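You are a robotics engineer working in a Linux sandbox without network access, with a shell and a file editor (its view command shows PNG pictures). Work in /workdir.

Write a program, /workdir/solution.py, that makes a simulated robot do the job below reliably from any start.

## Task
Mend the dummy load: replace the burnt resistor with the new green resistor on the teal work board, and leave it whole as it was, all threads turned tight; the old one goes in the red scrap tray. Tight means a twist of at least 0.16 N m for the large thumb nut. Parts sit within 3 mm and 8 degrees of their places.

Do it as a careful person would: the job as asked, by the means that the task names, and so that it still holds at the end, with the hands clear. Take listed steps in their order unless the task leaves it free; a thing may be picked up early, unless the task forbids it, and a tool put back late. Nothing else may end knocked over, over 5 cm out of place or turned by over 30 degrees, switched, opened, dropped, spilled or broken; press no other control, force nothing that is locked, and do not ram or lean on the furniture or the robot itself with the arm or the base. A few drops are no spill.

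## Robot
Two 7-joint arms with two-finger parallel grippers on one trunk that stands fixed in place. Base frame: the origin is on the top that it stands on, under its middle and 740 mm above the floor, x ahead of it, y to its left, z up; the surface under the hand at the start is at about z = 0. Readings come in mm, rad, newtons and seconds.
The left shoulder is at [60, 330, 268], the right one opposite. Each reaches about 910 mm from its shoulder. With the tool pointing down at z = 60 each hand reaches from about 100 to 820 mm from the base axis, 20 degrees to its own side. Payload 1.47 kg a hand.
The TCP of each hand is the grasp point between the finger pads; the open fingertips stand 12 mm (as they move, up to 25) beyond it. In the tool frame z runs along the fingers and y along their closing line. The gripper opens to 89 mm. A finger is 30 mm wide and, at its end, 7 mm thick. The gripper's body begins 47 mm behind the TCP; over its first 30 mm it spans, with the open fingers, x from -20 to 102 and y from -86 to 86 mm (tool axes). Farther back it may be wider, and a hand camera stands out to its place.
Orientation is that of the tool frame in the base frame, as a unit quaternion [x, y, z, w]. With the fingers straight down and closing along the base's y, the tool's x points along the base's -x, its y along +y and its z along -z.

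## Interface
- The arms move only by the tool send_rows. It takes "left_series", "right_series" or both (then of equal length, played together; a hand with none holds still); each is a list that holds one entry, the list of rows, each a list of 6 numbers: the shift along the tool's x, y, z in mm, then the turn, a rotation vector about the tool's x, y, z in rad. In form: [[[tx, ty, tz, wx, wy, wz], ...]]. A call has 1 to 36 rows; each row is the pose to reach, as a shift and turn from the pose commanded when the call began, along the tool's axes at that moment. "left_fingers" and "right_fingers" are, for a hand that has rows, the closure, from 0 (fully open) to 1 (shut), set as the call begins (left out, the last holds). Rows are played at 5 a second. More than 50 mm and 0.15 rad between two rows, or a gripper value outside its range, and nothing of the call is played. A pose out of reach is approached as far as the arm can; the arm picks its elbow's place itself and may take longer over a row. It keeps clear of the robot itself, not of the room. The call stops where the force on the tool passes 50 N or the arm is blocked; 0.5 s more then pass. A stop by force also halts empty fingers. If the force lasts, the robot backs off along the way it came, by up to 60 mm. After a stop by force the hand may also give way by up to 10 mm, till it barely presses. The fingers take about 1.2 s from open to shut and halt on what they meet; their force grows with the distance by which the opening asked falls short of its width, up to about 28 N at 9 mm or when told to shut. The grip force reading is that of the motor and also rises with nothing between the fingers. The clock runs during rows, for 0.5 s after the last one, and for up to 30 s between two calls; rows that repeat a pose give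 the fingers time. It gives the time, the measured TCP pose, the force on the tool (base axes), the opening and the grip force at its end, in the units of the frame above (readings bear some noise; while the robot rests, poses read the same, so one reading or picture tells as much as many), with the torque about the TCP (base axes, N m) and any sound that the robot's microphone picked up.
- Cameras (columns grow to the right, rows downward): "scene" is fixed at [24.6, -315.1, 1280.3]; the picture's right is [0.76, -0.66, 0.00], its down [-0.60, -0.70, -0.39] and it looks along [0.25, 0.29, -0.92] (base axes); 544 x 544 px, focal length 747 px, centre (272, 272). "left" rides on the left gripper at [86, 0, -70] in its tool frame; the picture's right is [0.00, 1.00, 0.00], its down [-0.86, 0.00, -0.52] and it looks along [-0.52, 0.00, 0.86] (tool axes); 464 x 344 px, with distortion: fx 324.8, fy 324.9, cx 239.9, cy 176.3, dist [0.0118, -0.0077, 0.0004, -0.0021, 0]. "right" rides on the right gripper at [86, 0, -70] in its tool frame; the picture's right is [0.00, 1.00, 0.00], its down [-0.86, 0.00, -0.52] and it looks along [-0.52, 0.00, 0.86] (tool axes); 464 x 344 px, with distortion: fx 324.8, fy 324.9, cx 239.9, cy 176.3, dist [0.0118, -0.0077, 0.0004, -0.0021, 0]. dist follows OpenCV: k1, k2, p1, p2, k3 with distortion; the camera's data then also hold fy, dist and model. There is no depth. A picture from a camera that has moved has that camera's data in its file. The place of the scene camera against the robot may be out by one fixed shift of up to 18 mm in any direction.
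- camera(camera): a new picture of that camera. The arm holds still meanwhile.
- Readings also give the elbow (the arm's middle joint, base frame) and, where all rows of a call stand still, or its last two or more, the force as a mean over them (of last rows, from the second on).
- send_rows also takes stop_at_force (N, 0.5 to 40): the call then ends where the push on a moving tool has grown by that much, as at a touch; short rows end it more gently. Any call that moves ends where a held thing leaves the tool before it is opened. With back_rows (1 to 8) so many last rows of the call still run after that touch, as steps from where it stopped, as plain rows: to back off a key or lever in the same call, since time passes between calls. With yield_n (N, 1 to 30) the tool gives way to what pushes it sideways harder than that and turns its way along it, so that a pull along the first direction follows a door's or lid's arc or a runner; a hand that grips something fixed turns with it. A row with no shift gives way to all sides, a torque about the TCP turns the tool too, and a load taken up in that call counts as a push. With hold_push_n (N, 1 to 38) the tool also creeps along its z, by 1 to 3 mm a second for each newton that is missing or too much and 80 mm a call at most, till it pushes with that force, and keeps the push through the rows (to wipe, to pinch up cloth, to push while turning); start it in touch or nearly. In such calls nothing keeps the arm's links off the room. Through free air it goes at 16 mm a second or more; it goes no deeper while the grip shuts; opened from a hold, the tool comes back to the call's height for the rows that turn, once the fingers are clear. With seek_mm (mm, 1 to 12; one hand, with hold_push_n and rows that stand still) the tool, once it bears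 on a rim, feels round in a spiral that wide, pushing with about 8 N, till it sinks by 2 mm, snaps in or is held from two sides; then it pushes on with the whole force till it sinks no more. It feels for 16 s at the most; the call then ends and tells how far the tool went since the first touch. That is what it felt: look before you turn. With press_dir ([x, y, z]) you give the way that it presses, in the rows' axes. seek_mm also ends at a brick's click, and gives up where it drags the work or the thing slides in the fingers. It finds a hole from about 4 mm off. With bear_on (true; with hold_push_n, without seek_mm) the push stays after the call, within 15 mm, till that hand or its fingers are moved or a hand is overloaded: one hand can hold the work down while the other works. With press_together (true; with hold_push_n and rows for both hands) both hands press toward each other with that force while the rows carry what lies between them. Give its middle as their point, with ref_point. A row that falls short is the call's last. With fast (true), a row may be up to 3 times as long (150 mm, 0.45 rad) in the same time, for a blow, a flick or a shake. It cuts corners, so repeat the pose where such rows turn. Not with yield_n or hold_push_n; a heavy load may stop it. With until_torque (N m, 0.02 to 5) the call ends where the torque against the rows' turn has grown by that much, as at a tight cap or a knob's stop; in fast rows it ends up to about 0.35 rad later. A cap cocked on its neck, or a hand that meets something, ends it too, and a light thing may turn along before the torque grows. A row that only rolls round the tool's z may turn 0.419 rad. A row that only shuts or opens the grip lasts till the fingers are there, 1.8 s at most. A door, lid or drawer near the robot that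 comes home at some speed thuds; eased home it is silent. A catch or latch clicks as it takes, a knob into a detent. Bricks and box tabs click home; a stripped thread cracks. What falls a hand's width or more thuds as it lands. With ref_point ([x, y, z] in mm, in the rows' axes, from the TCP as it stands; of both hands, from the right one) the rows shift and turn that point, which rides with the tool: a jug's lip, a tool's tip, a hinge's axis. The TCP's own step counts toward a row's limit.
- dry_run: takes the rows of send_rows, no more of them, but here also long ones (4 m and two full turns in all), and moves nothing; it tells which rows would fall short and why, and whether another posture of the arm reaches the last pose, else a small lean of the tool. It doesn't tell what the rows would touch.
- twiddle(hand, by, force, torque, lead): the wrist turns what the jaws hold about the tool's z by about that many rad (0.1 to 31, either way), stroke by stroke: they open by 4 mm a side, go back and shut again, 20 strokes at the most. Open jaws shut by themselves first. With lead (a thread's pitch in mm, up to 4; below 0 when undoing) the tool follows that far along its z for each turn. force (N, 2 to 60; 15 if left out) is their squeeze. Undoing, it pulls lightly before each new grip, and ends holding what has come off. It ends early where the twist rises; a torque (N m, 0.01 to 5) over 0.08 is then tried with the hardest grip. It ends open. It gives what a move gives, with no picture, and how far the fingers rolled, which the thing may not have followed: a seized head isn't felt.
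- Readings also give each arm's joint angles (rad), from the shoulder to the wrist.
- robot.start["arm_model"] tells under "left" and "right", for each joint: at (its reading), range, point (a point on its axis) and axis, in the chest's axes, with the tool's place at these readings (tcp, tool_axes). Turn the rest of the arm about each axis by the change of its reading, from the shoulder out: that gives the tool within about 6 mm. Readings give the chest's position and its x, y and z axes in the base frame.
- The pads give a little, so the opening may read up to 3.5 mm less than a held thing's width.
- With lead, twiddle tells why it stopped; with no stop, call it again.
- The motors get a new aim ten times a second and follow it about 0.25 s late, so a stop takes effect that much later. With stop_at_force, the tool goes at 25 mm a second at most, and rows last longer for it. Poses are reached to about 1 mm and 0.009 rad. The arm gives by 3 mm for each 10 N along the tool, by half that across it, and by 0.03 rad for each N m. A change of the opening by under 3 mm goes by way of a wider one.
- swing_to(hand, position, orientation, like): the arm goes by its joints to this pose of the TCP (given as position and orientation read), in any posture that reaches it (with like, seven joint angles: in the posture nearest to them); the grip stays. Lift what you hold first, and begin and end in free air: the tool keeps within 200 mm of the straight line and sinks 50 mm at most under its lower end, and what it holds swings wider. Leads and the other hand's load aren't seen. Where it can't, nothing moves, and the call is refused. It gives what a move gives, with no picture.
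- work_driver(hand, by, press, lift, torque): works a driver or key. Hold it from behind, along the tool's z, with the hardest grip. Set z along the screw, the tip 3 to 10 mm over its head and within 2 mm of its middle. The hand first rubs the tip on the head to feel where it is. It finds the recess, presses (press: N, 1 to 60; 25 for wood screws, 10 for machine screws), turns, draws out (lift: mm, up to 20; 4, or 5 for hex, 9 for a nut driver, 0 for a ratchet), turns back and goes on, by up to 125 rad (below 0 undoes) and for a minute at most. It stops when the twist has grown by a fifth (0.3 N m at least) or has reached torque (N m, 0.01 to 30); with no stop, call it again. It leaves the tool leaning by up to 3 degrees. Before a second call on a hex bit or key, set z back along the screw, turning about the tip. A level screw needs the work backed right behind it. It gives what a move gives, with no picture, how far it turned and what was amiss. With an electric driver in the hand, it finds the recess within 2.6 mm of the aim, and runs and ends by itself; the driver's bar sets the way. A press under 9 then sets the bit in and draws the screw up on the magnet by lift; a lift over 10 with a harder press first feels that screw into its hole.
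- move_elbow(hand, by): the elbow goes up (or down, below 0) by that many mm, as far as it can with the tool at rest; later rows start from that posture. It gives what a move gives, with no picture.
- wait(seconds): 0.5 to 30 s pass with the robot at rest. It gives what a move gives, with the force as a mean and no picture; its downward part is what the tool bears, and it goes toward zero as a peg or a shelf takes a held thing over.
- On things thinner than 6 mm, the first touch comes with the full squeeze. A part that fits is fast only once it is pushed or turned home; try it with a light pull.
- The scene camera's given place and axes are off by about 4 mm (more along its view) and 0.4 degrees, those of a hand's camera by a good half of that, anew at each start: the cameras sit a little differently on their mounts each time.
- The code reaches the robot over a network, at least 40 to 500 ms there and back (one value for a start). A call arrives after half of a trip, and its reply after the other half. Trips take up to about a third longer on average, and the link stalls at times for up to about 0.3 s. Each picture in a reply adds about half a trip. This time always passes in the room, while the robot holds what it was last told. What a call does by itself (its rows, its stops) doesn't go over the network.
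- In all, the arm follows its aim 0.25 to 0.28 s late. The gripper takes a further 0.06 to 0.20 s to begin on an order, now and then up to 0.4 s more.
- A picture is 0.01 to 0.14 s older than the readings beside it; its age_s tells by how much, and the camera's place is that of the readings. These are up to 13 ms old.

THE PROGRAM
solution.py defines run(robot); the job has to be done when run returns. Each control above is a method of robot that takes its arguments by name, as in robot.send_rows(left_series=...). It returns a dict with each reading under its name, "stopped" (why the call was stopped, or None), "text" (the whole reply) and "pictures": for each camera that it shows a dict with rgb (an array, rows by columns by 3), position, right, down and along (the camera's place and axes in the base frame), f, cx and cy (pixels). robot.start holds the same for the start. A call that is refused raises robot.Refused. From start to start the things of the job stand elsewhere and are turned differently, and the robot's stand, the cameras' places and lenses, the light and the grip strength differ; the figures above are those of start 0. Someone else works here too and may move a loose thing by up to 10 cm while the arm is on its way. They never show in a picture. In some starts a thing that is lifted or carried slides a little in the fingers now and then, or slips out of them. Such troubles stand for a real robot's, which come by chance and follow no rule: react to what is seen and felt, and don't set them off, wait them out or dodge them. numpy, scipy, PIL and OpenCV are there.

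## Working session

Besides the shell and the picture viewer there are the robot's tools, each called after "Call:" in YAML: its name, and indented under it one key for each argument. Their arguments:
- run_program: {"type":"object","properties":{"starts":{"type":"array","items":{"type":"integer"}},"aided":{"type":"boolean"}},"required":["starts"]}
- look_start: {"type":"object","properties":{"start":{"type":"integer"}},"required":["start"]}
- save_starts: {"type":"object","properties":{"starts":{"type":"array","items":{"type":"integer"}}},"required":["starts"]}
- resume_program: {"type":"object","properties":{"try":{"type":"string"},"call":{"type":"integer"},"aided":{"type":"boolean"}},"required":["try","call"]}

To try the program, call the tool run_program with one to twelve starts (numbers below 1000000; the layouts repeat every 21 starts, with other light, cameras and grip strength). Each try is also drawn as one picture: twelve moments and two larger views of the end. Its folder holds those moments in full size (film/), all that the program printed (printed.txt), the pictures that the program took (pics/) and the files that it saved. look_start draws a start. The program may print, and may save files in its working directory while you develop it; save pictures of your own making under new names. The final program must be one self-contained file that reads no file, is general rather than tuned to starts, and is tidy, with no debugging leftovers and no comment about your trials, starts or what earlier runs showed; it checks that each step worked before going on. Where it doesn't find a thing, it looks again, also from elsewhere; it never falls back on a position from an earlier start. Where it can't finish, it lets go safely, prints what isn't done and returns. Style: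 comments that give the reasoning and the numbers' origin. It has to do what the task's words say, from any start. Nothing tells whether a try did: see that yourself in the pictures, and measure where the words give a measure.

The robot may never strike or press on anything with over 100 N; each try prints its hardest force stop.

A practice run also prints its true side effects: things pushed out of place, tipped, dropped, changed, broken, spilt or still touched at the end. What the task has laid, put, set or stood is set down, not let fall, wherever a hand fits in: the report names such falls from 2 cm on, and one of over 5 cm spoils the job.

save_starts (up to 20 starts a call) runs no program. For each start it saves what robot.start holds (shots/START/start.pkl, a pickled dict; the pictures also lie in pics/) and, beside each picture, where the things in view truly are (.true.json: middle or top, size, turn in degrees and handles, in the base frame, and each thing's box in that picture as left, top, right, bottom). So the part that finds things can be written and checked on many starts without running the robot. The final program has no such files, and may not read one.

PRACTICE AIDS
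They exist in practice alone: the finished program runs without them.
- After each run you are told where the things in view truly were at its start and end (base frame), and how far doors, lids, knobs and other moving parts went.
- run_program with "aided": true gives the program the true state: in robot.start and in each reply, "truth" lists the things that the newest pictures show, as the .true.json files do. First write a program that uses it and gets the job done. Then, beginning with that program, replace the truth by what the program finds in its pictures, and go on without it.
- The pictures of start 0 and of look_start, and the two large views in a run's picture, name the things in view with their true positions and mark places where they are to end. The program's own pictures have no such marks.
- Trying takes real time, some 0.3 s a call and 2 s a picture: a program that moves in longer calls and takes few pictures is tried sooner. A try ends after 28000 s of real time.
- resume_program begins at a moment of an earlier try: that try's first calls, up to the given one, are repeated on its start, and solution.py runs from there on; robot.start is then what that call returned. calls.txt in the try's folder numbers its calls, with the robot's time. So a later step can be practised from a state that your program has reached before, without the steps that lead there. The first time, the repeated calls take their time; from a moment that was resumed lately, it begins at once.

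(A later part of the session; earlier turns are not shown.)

Call:
run_program:
  starts: [0,1,2]
  aided: true

```text
start 0: the program ran to its end; ended at 66 s after 44 calls; force stops 0; side effects: load nut1 is still touched; picture: runs/006_start0/film.png
truly, at the start (base frame, mm): green resistor middle [233.0, -31.0, 41.0], turned -142.0 degrees; vented cover middle [364.0, 86.0, 68.0], turned -90.0 degrees; large thumb nut middle [364.0, 129.0, 110.0], turned -90.0 degrees; large thumb nut middle [364.0, 43.0, 110.0], turned -90.0 degrees; red scrap tray top [439.0, -119.0, 13.0], turned 90.0 degrees; red scrap tray middle [439.0, -119.0, 22.0], turned -90.0 degrees; dummy load base middle [364.0, 78.0, 64.0], turned -90.0 degrees; teal work board middle [374.0, 86.0, 12.0], turned -90.0 degrees; green t-shirt middle [328.0, -368.0, 42.0], its own corners (two of the hem, then the upper outer ends) [[292.0, -247.0, 2.0], [195.0, -401.0, 11.0], [265.0, -426.0, 11.0], [342.0, -315.0, 1.0]], the middle of its top edge [277.0, -473.0, 8.0], 12% lying open; dummy load leaflet middle [661.0, 74.0, 133.0], turned -87.0 degrees
truly, at the end (base frame, mm): green resistor middle [233.0, -31.0, 41.0], turned -142.0 degrees; vented cover middle [364.0, 86.0, 68.0], turned -90.0 degrees; large thumb nut middle [364.0, 129.0, 110.0], turned -104.0 degrees; large thumb nut middle [364.0, 43.0, 110.0], turned -111.0 degrees; red scrap tray top [439.0, -119.0, 13.0], turned 90.0 degrees; dummy load base middle [364.0, 78.0, 64.0], turned -90.0 degrees; teal work board middle [374.0, 86.0, 12.0], turned -90.0 degrees; red scrap tray middle [439.0, -119.0, 22.0], turned -90.0 degrees; dummy load leaflet middle [661.0, 74.0, 133.0], turned -87.0 degrees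; green t-shirt middle [328.0, -368.0, 42.0], its own corners (two of the hem, then the upper outer ends) [[292.0, -247.0, 2.0], [195.0, -401.0, 11.0], [265.0, -426.0, 11.0], [342.0, -315.0, 1.0]], the middle of its top edge [277.0, -473.0, 8.0], 12% lying open
e twist at the wrist rose to the torque asked for
>> 118 send_rows {'left_fingers': 1.0} err [0. 0. 0.] [0. 0. 0.] yaw 91.6 time_s: 63.0 | position: [364.0, 42.9, 128.3] | wrist_force: [0.0, -0.6, 0.1] | mean force: [0.03, -0.09, 0.08] | wrist_torque: [-0.01, 0.02, -0.07] | width: 24.0 | gripper_force: 27.1 | joint angles: [0.77, -0.024, -0.01, 2.377, -0.009, 0.791, -0.778]
@@ grip yaw 91.6 tq [-0.01, 0.02, -0.07] F [0.0, -0.6, 0.1] w 24.0 27.1 nut -111.0 [364.0, 43.0, 110.0] base -90.0 [364.0, 78.0, 64.0] None 
>> 120 send_rows {'until_torque': 0.2} err [0. 0. 0.] [0. 0. 0.] yaw 91.0 time_s: 64.0 | position: [364.0, 42.9, 128.3] | wrist_force: [-0.1, 0.7, -0.3] | wrist_torque: [-0.03, -0.01, -0.11] | width: 24.0 | gripper_force: 28.0 | joint angles: [0.768, -0.024, -0.009, 2.377, -0.007, 0.791, -0.791] | stopped in row 2 (left hand): the torque grew by the amount asked; the commanded pose is now the measured one
@@ until yaw 91.0 tq [-0.03, -0.01, -0.11] F [-0.1, 0.7, -0.3] w 24.0 28.0 nut -111.0 [364.0, 43.0, 110.0] base -90.0 [364.0, 78.0, 64.0] stopped in row 2 (left hand): the torque grew by the amount asked; the commanded pose is now the measured one 
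>> 122 wait {'seconds': 1} err [0. 0. 0.] [-2.83 -0.03  2.83] yaw 91.1 time_s: 65.5 | position: [364.0, 42.9, 128.3] | wrist_force: [-0.4, -0.4, -0.2] | mean force: [0.19, 0.09, 0.44] | wrist_torque: [0.04, -0.04, -0.05] | width: 24.0 | gripper_force: 27.7 | joint angles: [0.768, -0.024, -0.009, 2.377, -0.007, 0.791, -0.785]
@@ wait yaw 91.1 tq [0.04, -0.04, -0.05] F [-0.4, -0.4, -0.2] w 24.0 27.7 nut -111.0 [364.0, 43.0, 110.0] base -90.0 [364.0, 78.0, 64.0] None 
time_s: 65.5
left_position: [364.0, 42.9, 128.3]
left_orientation: [0.714, -0.7, -0.001, -0.002]
left_wrist_force: [-0.4, -0.4, -0.2]
left_mean force: [0.19, 0.09, 0.44]
left_wrist_torque: [0.04, -0.04, -0.05]
left_width: 24.0
left_gripper_force: 27.7
left_joint angles: [0.768, -0.024, -0.009, 2.377, -0.007, 0.791, -0.785]
left_elbow: [92.0, 297.7, 562.3]
right_position: [550.4, -279.7, 626.1]
right_orientation: [0.273, 0.933, 0.048, 0.229]
right_wrist_force: [-0.2, 0.3, -0.5]
right_mean force: [-0.2, 0.2, -0.02]
right_wrist_torque: [0.03, -0.01, 0.0]
right_width: 88.8
right_gripper_force: 0.2
right_joint angles: [0.567, 0.08, -0.468, 0.906, -0.047, 1.698, -2.48]
right_elbow: [131.8, -310.6, 555.6]
chest position: [-0.0, -0.1, 267.8]
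chest axes: [[1.0, 0.0, 0.0], [0.0, 1.0, 0.0], [0.0, 0.0, 1.0]]
@@ wall 121.88762903213501 1797962894.9924812

start 1: the program ran to its end; ended at 74 s after 44 calls; force stops 0; side effects: load nut1 is still touched; picture: runs/006_start1/film.png
truly, at the start (base frame, mm): green resistor middle [223.0, -65.0, 41.0], turned -83.0 degrees; vented cover middle [364.0, 36.0, 68.0], turned -90.0 degrees; large thumb nut middle [364.0, 79.0, 110.0], turned -90.0 degrees; large thumb nut middle [364.0, -7.0, 110.0], turned -90.0 degrees; red scrap tray top [397.0, -171.0, 13.0], turned -20.0 degrees; red scrap tray middle [397.0, -171.0, 22.0], turned 160.0 degrees; green t-shirt middle [329.0, -418.0, 42.0], its own corners (two of the hem, then the upper outer ends) [[293.0, -297.0, 2.0], [195.0, -451.0, 11.0], [265.0, -476.0, 11.0], [343.0, -364.0, 1.0]], the middle of its top edge [277.0, -523.0, 8.0], 12% lying open; dummy load base middle [364.0, 28.0, 64.0], turned -90.0 degrees; teal work board middle [374.0, 36.0, 12.0], turned -90.0 degrees; dummy load leaflet middle [664.0, 28.0, 133.0], turned -91.0 degrees
truly, at the end (base frame, mm): green resistor middle [223.0, -65.0, 41.0], turned -83.0 degrees; vented cover middle [364.0, 36.0, 68.0], turned -90.0 degrees; large thumb nut middle [364.0, 79.0, 110.0], turned -104.0 degrees; large thumb nut middle [364.0, -7.0, 110.0], turned -113.0 degrees; red scrap tray top [397.0, -171.0, 13.0], turned -20.0 degrees; dummy load base middle [364.0, 28.0, 64.0], turned -90.0 degrees; teal work board middle [374.0, 36.0, 12.0], turned -90.0 degrees; red scrap tray middle [397.0, -171.0, 22.0], turned 160.0 degrees; dummy load leaflet middle [664.0, 28.0, 133.0], turned -91.0 degrees; green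 t-shirt middle [329.0, -418.0, 42.0], its own corners (two of the hem, then the upper outer ends) [[293.0, -297.0, 2.0], [195.0, -451.0, 11.0], [265.0, -476.0, 11.0], [343.0, -364.0, 1.0]], the middle of its top edge [277.0, -523.0, 8.0], 12% lying open
es: 3|stopped: the twist at the wrist rose to the torque asked for
>> 113 send_rows {'left_fingers': 1.0} err [0.  0.  0.1] [0. 0. 0.] yaw 90.1 time_s: 71.0 | position: [364.0, -6.7, 128.5] | wrist_force: [0.7, -0.7, 0.3] | mean force: [0.2, -0.01, 0.14] | wrist_torque: [-0.08, 0.06, 0.13] | width: 24.0 | gripper_force: 27.8 | joint angles: [0.675, 0.082, 0.162, 2.253, -0.017, 0.805, -0.721]
@@ grip yaw 90.1 tq [-0.08, 0.06, 0.13] F [0.7, -0.7, 0.3] w 24.0 27.8 nut -113.0 [364.0, -7.0, 110.0] base -90.0 [364.0, 28.0, 64.0] None 
>> 115 send_rows {'until_torque': 0.2} err [0. 0. 0.] [0. 0. 0.] yaw 88.7 time_s: 72.2 | position: [364.0, -6.8, 128.4] | wrist_force: [0.8, 0.4, 0.7] | wrist_torque: [0.16, 0.03, -0.14] | width: 24.0 | gripper_force: 28.2 | joint angles: [0.672, 0.084, 0.166, 2.251, -0.017, 0.806, -0.745] | stopped in row 3 (left hand): the torque grew by the amount asked; the commanded pose is now the measured one
@@ until yaw 88.7 tq [0.16, 0.03, -0.14] F [0.8, 0.4, 0.7] w 24.0 28.2 nut -113.0 [364.0, -7.0, 110.0] base -90.0 [364.0, 28.0, 64.0] stopped in row 3 (left hand): the torque grew by the amount asked; the commanded pose is now the measured one 
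>> 118 wait {'seconds': 1} err [0.  0.1 0. ] [-1.43 -1.4   2.83] yaw 88.9 time_s: 74.0 | position: [364.0, -6.7, 128.4] | wrist_force: [0.4, -1.2, -0.2] | mean force: [0.32, -0.56, -0.13] | wrist_torque: [0.02, 0.02, -0.09] | width: 24.0 | gripper_force: 28.1 | joint angles: [0.674, 0.084, 0.164, 2.251, -0.016, 0.806, -0.742]
@@ wait yaw 88.9 tq [0.02, 0.02, -0.09] F [0.4, -1.2, -0.2] w 24.0 28.1 nut -113.0 [364.0, -7.0, 110.0] base -90.0 [364.0, 28.0, 64.0] None 
time_s: 74.0
left_position: [364.0, -6.7, 128.4]
left_orientation: [-0.7, 0.714, -0.001, -0.001]
left_wrist_force: [0.4, -1.2, -0.2]
left_mean force: [0.32, -0.56, -0.13]
left_wrist_torque: [0.02, 0.02, -0.09]
left_width: 24.0
left_gripper_force: 28.1
left_joint angles: [0.674, 0.084, 0.164, 2.251, -0.016, 0.806, -0.742]
left_elbow: [115.2, 272.8, 556.9]
right_position: [550.8, -279.9, 626.2]
right_orientation: [0.273, 0.933, 0.049, 0.229]
right_wrist_force: [0.3, 0.1, 0.4]
right_mean force: [0.0, -0.15, 0.21]
right_wrist_torque: [-0.02, -0.02, 0.02]
right_width: 88.6
right_gripper_force: 0.0
right_joint angles: [0.78, 0.099, -0.73, 0.899, 0.002, 1.7, -2.503]
right_elbow: [132.0, -307.1, 553.8]
chest position: [0.1, 0.1, 268.1]
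chest axes: [[1.0, 0.0, 0.0], [0.0, 1.0, 0.0], [0.0, 0.0, 1.0]]
@@ wall 117.54955267906189 1797962890.9302323

start 2: the program ran to its end; ended at 64 s after 44 calls; force stops 0; side effects: none; picture: runs/006_start2/film.png
truly, at the start (base frame, mm): green resistor middle [271.0, 153.0, 41.0], turned -107.0 degrees; vented cover middle [364.0, 136.0, 68.0], turned -90.0 degrees; large thumb nut middle [364.0, 179.0, 110.0], turned -90.0 degrees; large thumb nut middle [364.0, 93.0, 110.0], turned -90.0 degrees; red scrap tray top [397.0, -49.0, 13.0], turned 99.0 degrees; orange t-shirt middle [278.0, 598.0, 51.0], its own corners (two of the hem, then the upper outer ends) [[279.0, 684.0, 1.0], [250.0, 646.0, 2.0], [187.0, 520.0, 1.0], [208.0, 664.0, 1.0]], the middle of its top edge [241.0, 544.0, 77.0], 11% lying open; red scrap tray middle [397.0, -49.0, 22.0], turned -81.0 degrees; dummy load leaflet middle [652.0, 113.0, 133.0], turned -90.0 degrees; folded blue t-shirt middle [583.0, 587.0, 29.0], turned -89.0 degrees; dummy load base middle [364.0, 128.0, 64.0], turned -90.0 degrees; folded blue t-shirt middle [588.0, 593.0, 10.0], turned -91.0 degrees; teal work board middle [374.0, 136.0, 12.0], turned -90.0 degrees
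truly, at the end (base frame, mm): green resistor middle [271.0, 153.0, 41.0], turned -107.0 degrees; vented cover middle [364.0, 136.0, 68.0], turned -90.0 degrees; large thumb nut middle [364.0, 179.0, 110.0], turned -90.0 degrees; large thumb nut middle [364.0, 93.0, 110.0], turned -90.0 degrees; red scrap tray top [397.0, -49.0, 13.0], turned 99.0 degrees; dummy load base middle [364.0, 128.0, 64.0], turned -90.0 degrees; teal work board middle [374.0, 136.0, 12.0], turned -90.0 degrees; red scrap tray middle [397.0, -49.0, 22.0], turned -81.0 degrees; dummy load leaflet middle [652.0, 113.0, 133.0], turned -90.0 degrees; orange t-shirt middle [278.0, 598.0, 51.0], its own corners (two of the hem, then the upper outer ends) [[279.0, 684.0, 1.0], [250.0, 646.0, 2.0], [187.0, 520.0, 1.0], [208.0, 664.0, 1.0]], the middle of its top edge [241.0, 544.0, 77.0], 11% lying open
stopped: the jaws are shut, and hold nothing
@@ twiddle yaw 55.5 tq [0.01, -0.05, 0.01] F [-0.2, 0.2, 0.6] w 0.0 22.4 nut -90.0 [364.0, 93.0, 110.0] base -90.0 [364.0, 128.0, 64.0] the jaws are shut, and hold nothing fingers rolled: 0.0|strokes: 0|stopped: the jaws are shut, and hold nothing
>> 60 send_rows {'left_fingers': 1.0} err [0. 0. 0.] [0. 0. 0.] yaw 55.5 time_s: 58.1 | position: [324.6, 206.3, 251.4] | wrist_force: [-0.4, -0.1, 0.6] | mean force: [0.01, 0.01, 0.02] | wrist_torque: [0.02, 0.02, 0.01] | width: 0.0 | gripper_force: 22.6 | joint angles: [-1.852, -2.019, 0.496, 2.313, 1.086, 2.658, 3.063]
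@@ grip yaw 55.5 tq [0.02, 0.02, 0.01] F [-0.4, -0.1, 0.6] w 0.0 22.6 nut -90.0 [364.0, 93.0, 110.0] base -90.0 [364.0, 128.0, 64.0] None 
>> 63 send_rows {'until_torque': 0.2} err [0.2 0.  0.1] [ 3.18  5.89 -3.12] yaw 38.2 time_s: 61.8 | position: [324.8, 206.3, 251.5] | wrist_force: [1.1, 0.0, 0.3] | wrist_torque: [-0.02, -0.03, 0.02] | width: 0.0 | gripper_force: 22.4 | joint angles: [-1.773, -1.981, 0.552, 2.32, 1.084, 2.594, 2.81]
@@ until yaw 38.2 tq [-0.02, -0.03, 0.02] F [1.1, 0.0, 0.3] w 0.0 22.4 nut -90.0 [364.0, 93.0, 110.0] base -90.0 [364.0, 128.0, 64.0] None 
>> 65 wait {'seconds': 1} err [0.2 0.1 0. ] [ 3.83  4.   -3.11] yaw 38.2 time_s: 63.6 | position: [324.8, 206.4, 251.4] | wrist_force: [-0.4, -0.7, 1.1] | mean force: [0.23, 0.1, -0.02] | wrist_torque: [0.01, 0.0, 0.01] | width: 0.0 | gripper_force: 22.4 | joint angles: [-1.773, -1.981, 0.552, 2.32, 1.084, 2.594, 2.81]
@@ wait yaw 38.2 tq [0.01, 0.0, 0.01] F [-0.4, -0.7, 1.1] w 0.0 22.4 nut -90.0 [364.0, 93.0, 110.0] base -90.0 [364.0, 128.0, 64.0] None 
time_s: 63.6
left_position: [324.8, 206.4, 251.4]
left_orientation: [-0.327, 0.945, 0.0, -0.011]
left_wrist_force: [-0.4, -0.7, 1.1]
left_mean force: [0.23, 0.1, -0.02]
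left_wrist_torque: [0.01, 0.0, 0.01]
left_width: 0.0
left_gripper_force: 22.4
left_joint angles: [-1.773, -1.981, 0.552, 2.32, 1.084, 2.594, 2.81]
left_elbow: [143.5, 54.0, 194.0]
right_position: [551.1, -279.2, 625.8]
right_orientation: [0.275, 0.933, 0.049, 0.229]
right_wrist_force: [0.1, -0.1, -0.1]
right_mean force: [0.12, -0.13, 0.13]
right_wrist_torque: [0.0, 0.04, 0.02]
right_width: 88.7
right_gripper_force: 0.0
right_joint angles: [0.733, 0.094, -0.667, 0.904, -0.014, 1.696, -2.492]
right_elbow: [130.1, -309.3, 557.7]
chest position: [-0.0, -0.1, 267.9]
chest axes: [[1.0, 0.0, 0.0], [0.0, 1.0, 0.0], [0.0, 0.0, 1.0]]
@@ wall 64.55831336975098 1797962837.63455
```

```bash
cd /workdir; for D in $(ls -d runs/* | tail -3); do echo $D; grep "@@" $D/printed.txt | sed 's/\.0,/,/g; s/\.0]/]/g; s/None//' | cut -c4-330; done | awk 'NR<=75 || /twiddle|until|wait|wall|more/'
```

```text
runs/006_start0
grip yaw 90.0 tq [-0.02, 0.01, 0.02] F [-1.1, -1.4, -0.8] w 25.9 28.0 nut -90.0 [364, 129, 110] base -90.0 [364, 78, 64]  
undo yaw 90.5 tq [-0.03, -0.01, -0.06] F [-2.3, 1.1, 1.6] w 25.9 28.2 nut -90.0 [364, 129, 110] base -90.0 [364, 78, 64]  
undo yaw 90.9 tq [-0.02, -0.01, -0.05] F [-2.4, 1.9, 0.8] w 25.9 27.8 nut -89.0 [364, 129, 110] base -90.0 [364, 78, 64]  
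undo yaw 91.5 tq [-0.01, -0.01, -0.06] F [-3.6, 1.8, 0.6] w 25.9 27.6 nut -89.0 [364, 129, 110] base -90.0 [364, 78, 64]  
undo yaw 92.3 tq [0.03, -0.02, -0.03] F [-1.8, 4.3, 2] w 25.9 27.6 nut -88.0 [364, 129, 110] base -90.0 [364, 78, 64]  
undo yaw 92.8 tq [-0.01, 0.04, -0.04] F [-0.4, 3.7, 0.7] w 25.9 28.3 nut -87.0 [364, 129, 110] base -90.0 [364, 78, 64]  
undo yaw 93.3 tq [0.01, -0.03, -0.04] F [-0.5, 3.5, 0.4] w 25.9 27.5 nut -87.0 [364, 129, 110] base -90.0 [364, 78, 64]  
undo yaw 105.0 tq [-0.02, -0.04, 0.03] F [-2.5, 2.7, 0.9] w 25.9 28.0 nut -75.0 [364, 129, 110] base -90.0 [364, 78, 64]  
back yaw 94.9 tq [0.02, -0.06, 0.05] F [-0.2, 4.1, 1.8] w 25.9 27.7 nut -85.0 [364, 129, 110] base -90.0 [364, 78, 64]  
tighten yaw 94.2 tq [0.02, -0.06, 0.01] F [-0.5, 4.5, 0.1] w 25.9 27.9 nut -86.0 [364, 129, 110] base -90.0 [364, 78, 64]  
tighten yaw 93.2 tq [0.12, 0.11, 0.05] F [-0.9, 4.5, 1.8] w 25.9 27.8 nut -87.0 [364, 129, 110] base -90.0 [364, 78, 64]  
tighten yaw 92.4 tq [0.1, -0.07, -0.01] F [-0.7, 3.2, 0.6] w 25.9 27.9 nut -88.0 [364, 129, 110] base -90.0 [364, 78, 64]  
tighten yaw 91.6 tq [0.13, -0.06, 0.06] F [-0.4, 3.5, 0.3] w 25.9 28.2 nut -88.0 [364, 129, 110] base -90.0 [364, 78, 64]  
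tighten yaw 90.5 tq [0.01, -0.03, -0.02] F [-0.5, 0.2, 0.7] w 25.9 27.8 nut -89.0 [364, 129, 110] base -90.0 [364, 78, 64]  
tighten yaw 89.4 tq [-0.02, -0.01, 0.04] F [0.2, 0.9, 0.3] w 25.9 27.7 nut -91.0 [364, 129, 110] base -90.0 [364, 78, 64]  
tighten yaw 88.8 tq [0.01, 0.01, 0.04] F [1.9, 0.5, -0.4] w 25.9 28.1 nut -91.0 [364, 129, 110] base -90.0 [364, 78, 64]  
tighten yaw 87.7 tq [0.02, 0.02, 0.05] F [0.3, 0.7, -0.4] w 25.9 27.7 nut -92.0 [364, 129, 110] base -90.0 [364, 78, 64]  
tighten yaw 86.9 tq [-0.01, -0.01, 0.03] F [-1.3, 2.9, 1.4] w 25.9 27.5 nut -93.0 [364, 129, 110] base -90.0 [364, 78, 64]  
tighten yaw 86.0 tq [0.03, -0.02, 0.02] F [-0.3, 0.2, -0.5] w 25.9 28.0 nut -94.0 [364, 129, 110] base -90.0 [364, 78, 64]  
tighten yaw 85.2 tq [0, 0.08, 0.03] F [1.9, 1.7, 0.9] w 25.9 27.9 nut -95.0 [364, 129, 110] base -90.0 [364, 78, 64]  
tighten yaw 84.4 tq [0.05, 0, 0.09] F [-0.5, 4.3, 1.5] w 25.9 28.6 nut -95.0 [364, 129, 110] base -90.0 [364, 78, 64]  
tighten yaw 83.5 tq [0.12, -0.06, 0.01] F [0.1, 3.3, 1.6] w 25.9 27.9 nut -96.0 [364, 129, 110] base -90.0 [364, 78, 64]  
tighten yaw 82.7 tq [-0.03, -0.01, 0.09] F [-0.5, 4.3, 0.7] w 25.9 28.2 nut -97.0 [364, 129, 110] base -90.0 [364, 78, 64]  
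tighten yaw 81.9 tq [0.05, -0.01, 0.1] F [0.5, 3.4, 1.7] w 25.9 27.6 nut -98.0 [364, 129, 110] base -90.0 [364, 78, 64]  
tighten yaw 81.1 tq [0.04, 0, 0.11] F [2.1, 2, -0.1] w 25.9 28.3 nut -98.0 [364, 129, 110] base -90.0 [364, 78, 64]  
more yaw 78.6 tq [0.05, 0.01, 0.13] F [1.5, 2.1, 0.5] w 25.9 28.1 nut -101.0 [364, 129, 110] base -90.0 [364, 78, 64]  
more yaw 75.5 tq [0.09, -0.04, 0.15] F [1.6, 2, -0.1] w 25.9 27.7 nut -104.0 [364, 129, 110] base -90.0 [364, 78, 64]  
more yaw 72.6 tq [0.05, -0.07, 0.16] F [3.6, 2.2, -0.1] w 25.9 27.9 nut -104.0 [364, 129, 110] base -90.0 [364, 78, 64]  
more yaw 69.6 tq [0.04, 0, 0.12] F [3.1, 1.2, -0.1] w 25.7 27.8 nut -104.0 [364, 129, 110] base -90.0 [364, 78, 64]  
grip yaw 69.5 tq [0.01, 0.04, -0.04] F [-2.6, 1.2, 1.2] w 24.1 28.1 nut -90.0 [364, 43, 110] base -90.0 [364, 78, 64]  
undo yaw 155.4 tq [-0.03, -0.02, -0.02] F [-3.3, 3.5, 4.2] w 24.1 27.9 nut -4.0 [364, 43, 110] base -90.0 [364, 78, 64]  
twiddle yaw 91.6 tq [0.05, 0.01, 0] F [0.5, -0.6, -0.1] w 37.3 0.1 nut -111.0 [364, 43, 110] base -90.0 [364, 78, 64] the twist at the wrist rose to the torque asked for fingers rolled: 2.077|strokes: 3|stopped: the twist at the wrist rose to the torque asked for
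grip yaw 91.6 tq [-0.01, 0.02, -0.07] F [0, -0.6, 0.1] w 24.0 27.1 nut -111.0 [364, 43, 110] base -90.0 [364, 78, 64]  
until yaw 91.0 tq [-0.03, -0.01, -0.11] F [-0.1, 0.7, -0.3] w 24.0 28.0 nut -111.0 [364, 43, 110] base -90.0 [364, 78, 64] stopped in row 2 (left hand): the torque grew by the amount asked; the commanded pose is now the measured one 
wait yaw 91.1 tq [0.04, -0.04, -0.05] F [-0.4, -0.4, -0.2] w 24.0 27.7 nut -111.0 [364, 43, 110] base -90.0 [364, 78, 64]  
wall 121.88762903213501 1797962894.9924812
runs/006_start1
grip yaw 90.2 tq [0.01, -0.05, 0.07] F [3.2, 0.6, 0.2] w 26.0 28.0 nut -90.0 [364, 79, 110] base -90.0 [364, 28, 64]  
undo yaw 90.6 tq [0, 0, -0.04] F [1.7, 1.5, 0.1] w 26.0 27.8 nut -89.0 [364, 79, 110] base -90.0 [364, 28, 64]  
undo yaw 91.1 tq [0.05, 0.05, -0.01] F [-1.2, 1.2, 2.6] w 26.0 28.3 nut -89.0 [364, 79, 110] base -90.0 [364, 28, 64]  
undo yaw 91.5 tq [0, 0, -0.05] F [0.2, 0.5, 2.7] w 26.0 27.7 nut -89.0 [364, 79, 110] base -90.0 [364, 28, 64]  
undo yaw 92.1 tq [-0.01, -0.01, -0.06] F [-0.4, 1.1, 3.3] w 26.0 28.2 nut -88.0 [364, 79, 110] base -90.0 [364, 28, 64]  
undo yaw 92.8 tq [0.02, 0.04, -0.03] F [-0.2, 1.8, 2.8] w 26.0 27.7 nut -87.0 [364, 79, 110] base -90.0 [364, 28, 64]  
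undo yaw 93.2 tq [0.02, 0, -0.01] F [-0.7, 1, 2.4] w 26.0 28.2 nut -87.0 [364, 79, 110] base -90.0 [364, 28, 64]  
undo yaw 105.0 tq [0.01, 0.03, -0.04] F [-0.7, 1.3, 2.4] w 26.0 28.1 nut -75.0 [364, 79, 110] base -90.0 [364, 28, 64]  
back yaw 94.9 tq [0, 0, 0.03] F [0.6, 1.2, 4.4] w 26.0 27.6 nut -85.0 [364, 79, 110] base -90.0 [364, 28, 64]  
tighten yaw 94.0 tq [0.01, 0.02, 0.03] F [-2.1, 3.3, 3.4] w 26.0 27.4 nut -86.0 [364, 79, 110] base -90.0 [364, 28, 64]  
tighten yaw 93.0 tq [0.05, -0.01, 0.02] F [-1, 0.8, 3.2] w 26.0 28.2 nut -87.0 [364, 79, 110] base -90.0 [364, 28, 64]  
tighten yaw 92.1 tq [0.04, 0.02, 0.04] F [-0.8, 0.9, 3.1] w 26.0 28.2 nut -88.0 [364, 79, 110] base -90.0 [364, 28, 64]  
tighten yaw 91.1 tq [0.02, 0.03, 0.1] F [-2, 3.1, 4] w 26.0 28.0 nut -89.0 [364, 79, 110] base -90.0 [364, 28, 64]  
tighten yaw 90.5 tq [0.05, -0.02, 0.04] F [-1.7, 3.7, 3.3] w 26.0 27.8 nut -89.0 [364, 79, 110] base -90.0 [364, 28, 64]  
tighten yaw 89.6 tq [0.01, -0.02, 0.07] F [-2, 2.4, 3.7] w 26.0 28.6 nut -90.0 [364, 79, 110] base -90.0 [364, 28, 64]  
tighten yaw 88.7 tq [0.07, 0.17, 0.05] F [-1.7, 3.6, 4.8] w 26.0 27.5 nut -91.0 [364, 79, 110] base -90.0 [364, 28, 64]  
tighten yaw 87.6 tq [0.01, -0.01, 0.04] F [-3, 3.2, 5] w 26.0 27.7 nut -92.0 [364, 79, 110] base -90.0 [364, 28, 64]  
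tighten yaw 87.2 tq [0.05, 0.04, 0.02] F [-1.6, 1.5, 5.2] w 26.0 28.1 nut -93.0 [364, 79, 110] base -90.0 [364, 28, 64]  
tighten yaw 86.3 tq [0, -0.02, 0.06] F [-2.6, 2.8, 4.1] w 26.0 27.6 nut -93.0 [364, 79, 110] base -90.0 [364, 28, 64]  
tighten yaw 85.2 tq [-0.04, 0.03, 0.11] F [-0.8, 1, 3.2] w 26.0 28.2 nut -94.0 [364, 79, 110] base -90.0 [364, 28, 64]  
tighten yaw 84.4 tq [0.05, 0.03, 0.07] F [-1.2, 1.2, 4.6] w 26.0 28.1 nut -95.0 [364, 79, 110] base -90.0 [364, 28, 64]  
tighten yaw 83.5 tq [-0.05, 0.01, 0.07] F [-0.7, 1, 3] w 26.0 28.3 nut -96.0 [364, 79, 110] base -90.0 [364, 28, 64]  
tighten yaw 82.5 tq [-0.01, 0.02, 0.08] F [-0.9, 1.7, 2.1] w 26.0 28.3 nut -97.0 [364, 79, 110] base -90.0 [364, 28, 64]  
tighten yaw 81.9 tq [-0.01, -0.01, 0.09] F [-1, 0.6, 4.3] w 26.0 28.1 nut -98.0 [364, 79, 110] base -90.0 [364, 28, 64]  
tighten yaw 81.0 tq [0.04, 0.02, 0.06] F [-0.1, 1, 3.1] w 26.0 28.1 nut -99.0 [364, 79, 110] base -90.0 [364, 28, 64]  
more yaw 78.4 tq [0.03, 0.06, 0.17] F [-1, 0.9, 5.1] w 26.0 27.7 nut -101.0 [364, 79, 110] base -90.0 [364, 28, 64]  
more yaw 75.5 tq [-0.03, 0.03, 0.12] F [-1.8, -0.3, 3.1] w 26.0 27.6 nut -103.0 [364, 79, 110] base -90.0 [364, 28, 64]  
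more yaw 72.5 tq [-0.01, -0.01, 0.13] F [-1.9, 1.2, 1.8] w 26.0 27.9 nut -104.0 [364, 79, 110] base -90.0 [364, 28, 64]  
more yaw 69.6 tq [-0.01, 0.06, 0.08] F [-2.4, -1.1, 2.7] w 25.8 27.8 nut -104.0 [364, 79, 110] base -90.0 [364, 28, 64]  
grip yaw 69.5 tq [0.02, -0.03, -0.03] F [2.8, -0.8, -0.3] w 24.5 28.1 nut -90.0 [364, -7, 110] base -90.0 [364, 28, 64]  
undo yaw 155.8 tq [0.02, 0.02, -0.01] F [4.2, -1.2, 0.3] w 24.5 27.3 nut -4.0 [364, -7, 110] base -90.0 [364, 28, 64]  
twiddle yaw 90.1 tq [-0.03, 0.01, -0.04] F [-0.1, 0.6, 0] w 37.2 0.0 nut -113.0 [364, -7, 110] base -90.0 [364, 28, 64] the twist at the wrist rose to the torque asked for fingers rolled: 2.164|strokes: 3|stopped: the twist at the wrist rose to the torque asked for
grip yaw 90.1 tq [-0.08, 0.06, 0.13] F [0.7, -0.7, 0.3] w 24.0 27.8 nut -113.0 [364, -7, 110] base -90.0 [364, 28, 64]  
until yaw 88.7 tq [0.16, 0.03, -0.14] F [0.8, 0.4, 0.7] w 24.0 28.2 nut -113.0 [364, -7, 110] base -90.0 [364, 28, 64] stopped in row 3 (left hand): the torque grew by the amount asked; the commanded pose is now the measured one 
wait yaw 88.9 tq [0.02, 0.02, -0.09] F [0.4, -1.2, -0.2] w 24.0 28.1 nut -113.0 [364, -7, 110] base -90.0 [364, 28, 64]  
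wall 117.54955267906189 1797962890.9302323
runs/006_start2
more yaw 35.4 tq [0, -0.01, -0.01] F [-0.3, -0.1, 0.6] w 0.0 22.3 nut -90.0 [364, 179, 110] base -90.0 [364, 128, 64]  
more yaw 32.4 tq [0, 0, -0.02] F [-0.9, -0.6, 0.4] w 0.0 22.9 nut -90.0 [364, 179, 110] base -90.0 [364, 128, 64]  
more yaw 29.9 tq [-0.03, -0.02, 0.03] F [-0.5, -0.7, -0.2] w 0.0 22.8 nut -90.0 [364, 179, 110] base -90.0 [364, 128, 64]  
more yaw 26.9 tq [0, -0.02, 0] F [-0.1, -0.9, -0.5] w 0.0 23.0 nut -90.0 [364, 179, 110] base -90.0 [364, 128, 64]  
twiddle yaw 55.5 tq [0.01, -0.05, 0.01] F [-0.2, 0.2, 0.6] w 0.0 22.4 nut -90.0 [364, 93, 110] base -90.0 [364, 128, 64] the jaws are shut, and hold nothing fingers rolled: 0.0|strokes: 0|stopped: the jaws are shut, and hold nothing
until yaw 38.2 tq [-0.02, -0.03, 0.02] F [1.1, 0, 0.3] w 0.0 22.4 nut -90.0 [364, 93, 110] base -90.0 [364, 128, 64]  
wait yaw 38.2 tq [0.01, 0, 0.01] F [-0.4, -0.7, 1.1] w 0.0 22.4 nut -90.0 [364, 93, 110] base -90.0 [364, 128, 64]  
wall 64.55831336975098 1797962837.63455
```

```bash
cd /workdir; df -h . | tail -1; cat > tmp/lib2.py <<'E'
import numpy as np, cv2, pickle, time
from scipy.spatial.transform import Rotation as Rot
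np.set_printoptions(precision=2,suppress=True,linewidth=200)
DOWN=np.diag([-1.,1,-1])
CAM=np.array([86.,0,-70]); CAMT=np.arctan2(0.5171,0.8559)
def Rz(a): return Rot.from_rotvec([0,0,a]).as_matrix()
def Ry(a): return Rot.from_rotvec([0,a,0]).as_matrix()
def frame(yaw,pitch=0.): return Rz(yaw)@DOWN@Ry(pitch)
rad=np.radians
T0=time.time()
def fk(m,q,chest):
    R=np.eye(3); t=np.zeros(3)
    for a,p,q0,qi in zip(m['axis'],m['point'],m['at'],q):
        a=np.array(a);p=np.array(p)
        Ri=Rot.from_rotvec(a/np.linalg.norm(a)*(qi-q0)).as_matrix()
        t=R@(p-Ri@p)+t; R=R@Ri
    return R@np.array(m['tcp'])+t+chest, R@np.array(m['tool_axes']).T
class Bot:
    def __init__(s,robot):
        s.r=robot; s.last=robot.start; s.p,R=s.pose(); s.yaw=np.arctan2(-R[1,0],-R[0,0])%(2*np.pi); s.pitch=0.; s.pics=[]; s.truth=robot.start.get('truth'); s.watch=None
        s.log=open('log.txt','w')
    def pose(s):
        return np.array(s.last['left_position']),Rot.from_quat(s.last['left_orientation']).as_matrix()
    def do(s,name,**k):
        r=getattr(s.r,name)(**k)
        if 'left_position' in r: s.last=r
        if r.get('truth'): s.truth=r['truth']
        s.name=name; s.k=k
        return r
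    def note(s):
        p,R=s.pose(); r=s.last
        extra=[l for l in r['text'].split('\n') if not l.startswith(('right','chest','left_','time_s','left joints','stops so'))]
        w=''
        if s.watch:
            c=[t for t in s.truth if t['name']==s.watch and 'centre' in t]
            if c:
                t=min(c,key=lambda t:np.linalg.norm(np.array(t['centre'])-p-R[:,2]*25))
                w='HELD %s tilt %s at %s'%((R.T@(np.array(t['centre'])-p)).round(1),t['tilt'],t['centre'])
        print('%.0f t%.1f'%(time.time()-T0,r['time_s']),s.name,{a:(round(b,2) if isinstance(b,float) else b) for a,b in s.k.items() if 'series' not in a and a not in('position','orientation','like')},'p',p,'err',p-s.p,(Rot.from_matrix(R@frame(s.yaw,s.pitch).T).as_rotvec()*1000).round(),'yaw %.0f'%np.degrees(s.yaw),'F',r['left_wrist_force'],'T',r['left_wrist_torque'],'w',r['left_width'],r['left_gripper_force'],'q',np.array(r['left_joint angles']),w,extra,file=s.log,flush=True)
    def park(s):
        q=[0.8,0.1,-0.75,0.9,0,1.7,-2.5]
        p,R=fk(s.r.start['arm_model']['right'],q,np.array(s.r.start['chest position']))
        s.do('swing_to',hand='right',position=p.tolist(),orientation=Rot.from_matrix(R).as_quat().tolist(),like=q); s.note()
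    def swing(s,p,yaw,pitch=0.):
        az=np.arctan2(330-p[1],p[0]-60)
        s.do('swing_to',hand='left',position=list(map(float,p)),orientation=Rot.from_matrix(frame(yaw,pitch)).as_quat().tolist(),like=[float(az),-0.3,0,2.2,0,1.3,float(yaw-np.pi+az)])
        s.p=np.array(p,float); s.yaw=yaw; s.pitch=pitch; s.note()
    def go(s,p=None,yaw=None,pitch=None,step=45,fing=None,hold=1,turn=None,**k):
        a=np.r_[s.p,s.yaw,s.pitch]
        e=np.r_[s.p if p is None else p,s.yaw if yaw is None else yaw,s.pitch if pitch is None else pitch].astype(float)
        d=e-a; R0=frame(s.yaw,s.pitch)
        pure=np.linalg.norm(d[:2])<1e-6 and abs(d[2])<1 and d[4]==0 and s.pitch==0
        n=int(max(1,np.ceil(np.linalg.norm(d[:3])/step),np.ceil(np.hypot(d[3],d[4])/(turn or (0.4 if pure else 0.14)))))
        if n>33 or (not pure and abs(d[3])>3):
            m=a+d/2; r=s.go(m[:3],m[3],m[4],step,fing,0,turn,**k)
            return r if r['stopped'] else s.go(e[:3],e[3],e[4],step,None,hold,turn,**k)
        fr=[(i+1)/n for i in range(n)]
        if hold and np.linalg.norm(d[:3])/n>15: fr.insert(-1,1-0.25/n)
        fr+=[1]*hold
        rows=[]
        for f in fr:
            x=a+d*f
            w=[0,0,-d[3]*f] if pure else Rot.from_matrix(R0.T@frame(x[3],x[4])).as_rotvec()
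            rows.append([float(v) for v in np.r_[R0.T@(x[:3]-a[:3]),w]])
        if fing is not None: k['left_fingers']=fing
        r=s.do('send_rows',left_series=[rows],**k)
        if r['stopped']:
            pm,Rm=s.pose()
            if "row's line" in r['stopped']:
                f=np.clip((pm-a[:3])@d[:3]/(d[:3]@d[:3]),0,1); e=a+d*f
            else:
                y=np.arctan2(Rm[1,1],Rm[0,1])-np.pi/2; q7=r['left_joint angles'][6]; guess=q7+np.pi-np.arctan2(330-pm[1],pm[0]-60)
                e=np.r_[pm,guess+(y-guess+np.pi)%(2*np.pi)-np.pi,s.pitch]
        s.p,s.yaw,s.pitch=e[:3],e[3],e[4]; s.note()
        return r
    def resync(s):
        pm,Rm=s.pose(); y=np.arctan2(Rm[1,1],Rm[0,1])-np.pi/2; guess=s.last['left_joint angles'][6]+np.pi-np.arctan2(330-pm[1],pm[0]-60)
        s.p=pm; s.yaw=guess+(y-guess+np.pi)%(2*np.pi)-np.pi; s.note()
    def grip(s,f): return s.go(fing=f,hold=0)
    def pic(s,tag,c='left'):
        r=s.r.camera(camera=c); 
        if r.get('truth'): s.truth=r['truth']
        p=dict(r['pictures'][c]); p['rgb']=cv2.imencode('.png',p['rgb'])[1]
        s.pics.append(dict(tag=tag,pic=p,truth=r.get('truth'),read={k:v for k,v in s.last.items() if k.startswith('left') or k=='time_s'}))
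        print('PIC',len(s.pics)-1,tag,file=s.log,flush=True)
        return r
    def above(s,c,dist,yaw):
        R=frame(yaw,CAMT); s.go(np.array(c,float)+[0,0,dist]-R@CAM,yaw,CAMT)
    def save(s): pickle.dump(s.pics,open('pics.pkl','wb'))
    def things(s,name): return [t for t in s.truth if t['name']==name and 'centre' in t]
    def near(s,name,p): return min(s.things(name),key=lambda t:np.linalg.norm(np.array(t['centre'])[:2]-np.array(p)[:2]))
def clos(w): return float(np.clip((89-w)/89,0,1))
E
cat tmp/lib2.py > solution.py; cat >> solution.py <<'E'
def run(robot):
    b=Bot(robot)
    try: job(b)
    finally: b.save()
def job(b):
    b.park()
    c=np.array(b.things('vented cover')[0]['centre']); x,y=c[:2]
    R=frame(np.pi,CAMT)
    b.swing(np.array([x+20,y+110,450])-R@CAM,np.pi,CAMT); b.pic('survey')
    b.above([x+20,y-110,0],450,np.pi); b.pic('survey')
    b.above([x,y,117],200,np.pi); b.pic('cal')
    for a in (270,180,90,0):
        b.go([x,y,175],rad(a),0); b.pic('cal')
    b.go([x,y,260],rad(45),0); b.pic('cal')
    b.go([x,y,260],rad(225),0); b.pic('cal')
    g=b.things('green resistor')[0]['centre']
    b.go([g[0],g[1],260],rad(90)); b.go([g[0],g[1],165]); b.pic('spare')
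    b.go([g[0],g[1],260])
    b.go([x,y+43,200],rad(180)); b.go([x,y+43,160],fing=clos(40)); b.pic('nut')
    b.go([x,y+43,129.5],stop_at_force=8)
    for tq in (0.2,0.3,0.4,0.55,0.8):
        r=b.do('twiddle',hand='left',by=4,torque=tq,lead=1); b.resync()
        t=b.near('large thumb nut',b.p); B=b.things('dummy load base')[0]
        print('@@',tq,t['yaw'],B['yaw'],B['centre'],r['stopped'],r.get('fingers rolled'),r.get('strokes'),[l for l in r['text'].split('\n') if 'sound' in l or 'heard' in l])
    b.go(b.p+[0,0,60])
    print('@@ wall',time.time()-T0)
E
```

```text
/dev/vda        252G  1.5G   80G   2% /
```

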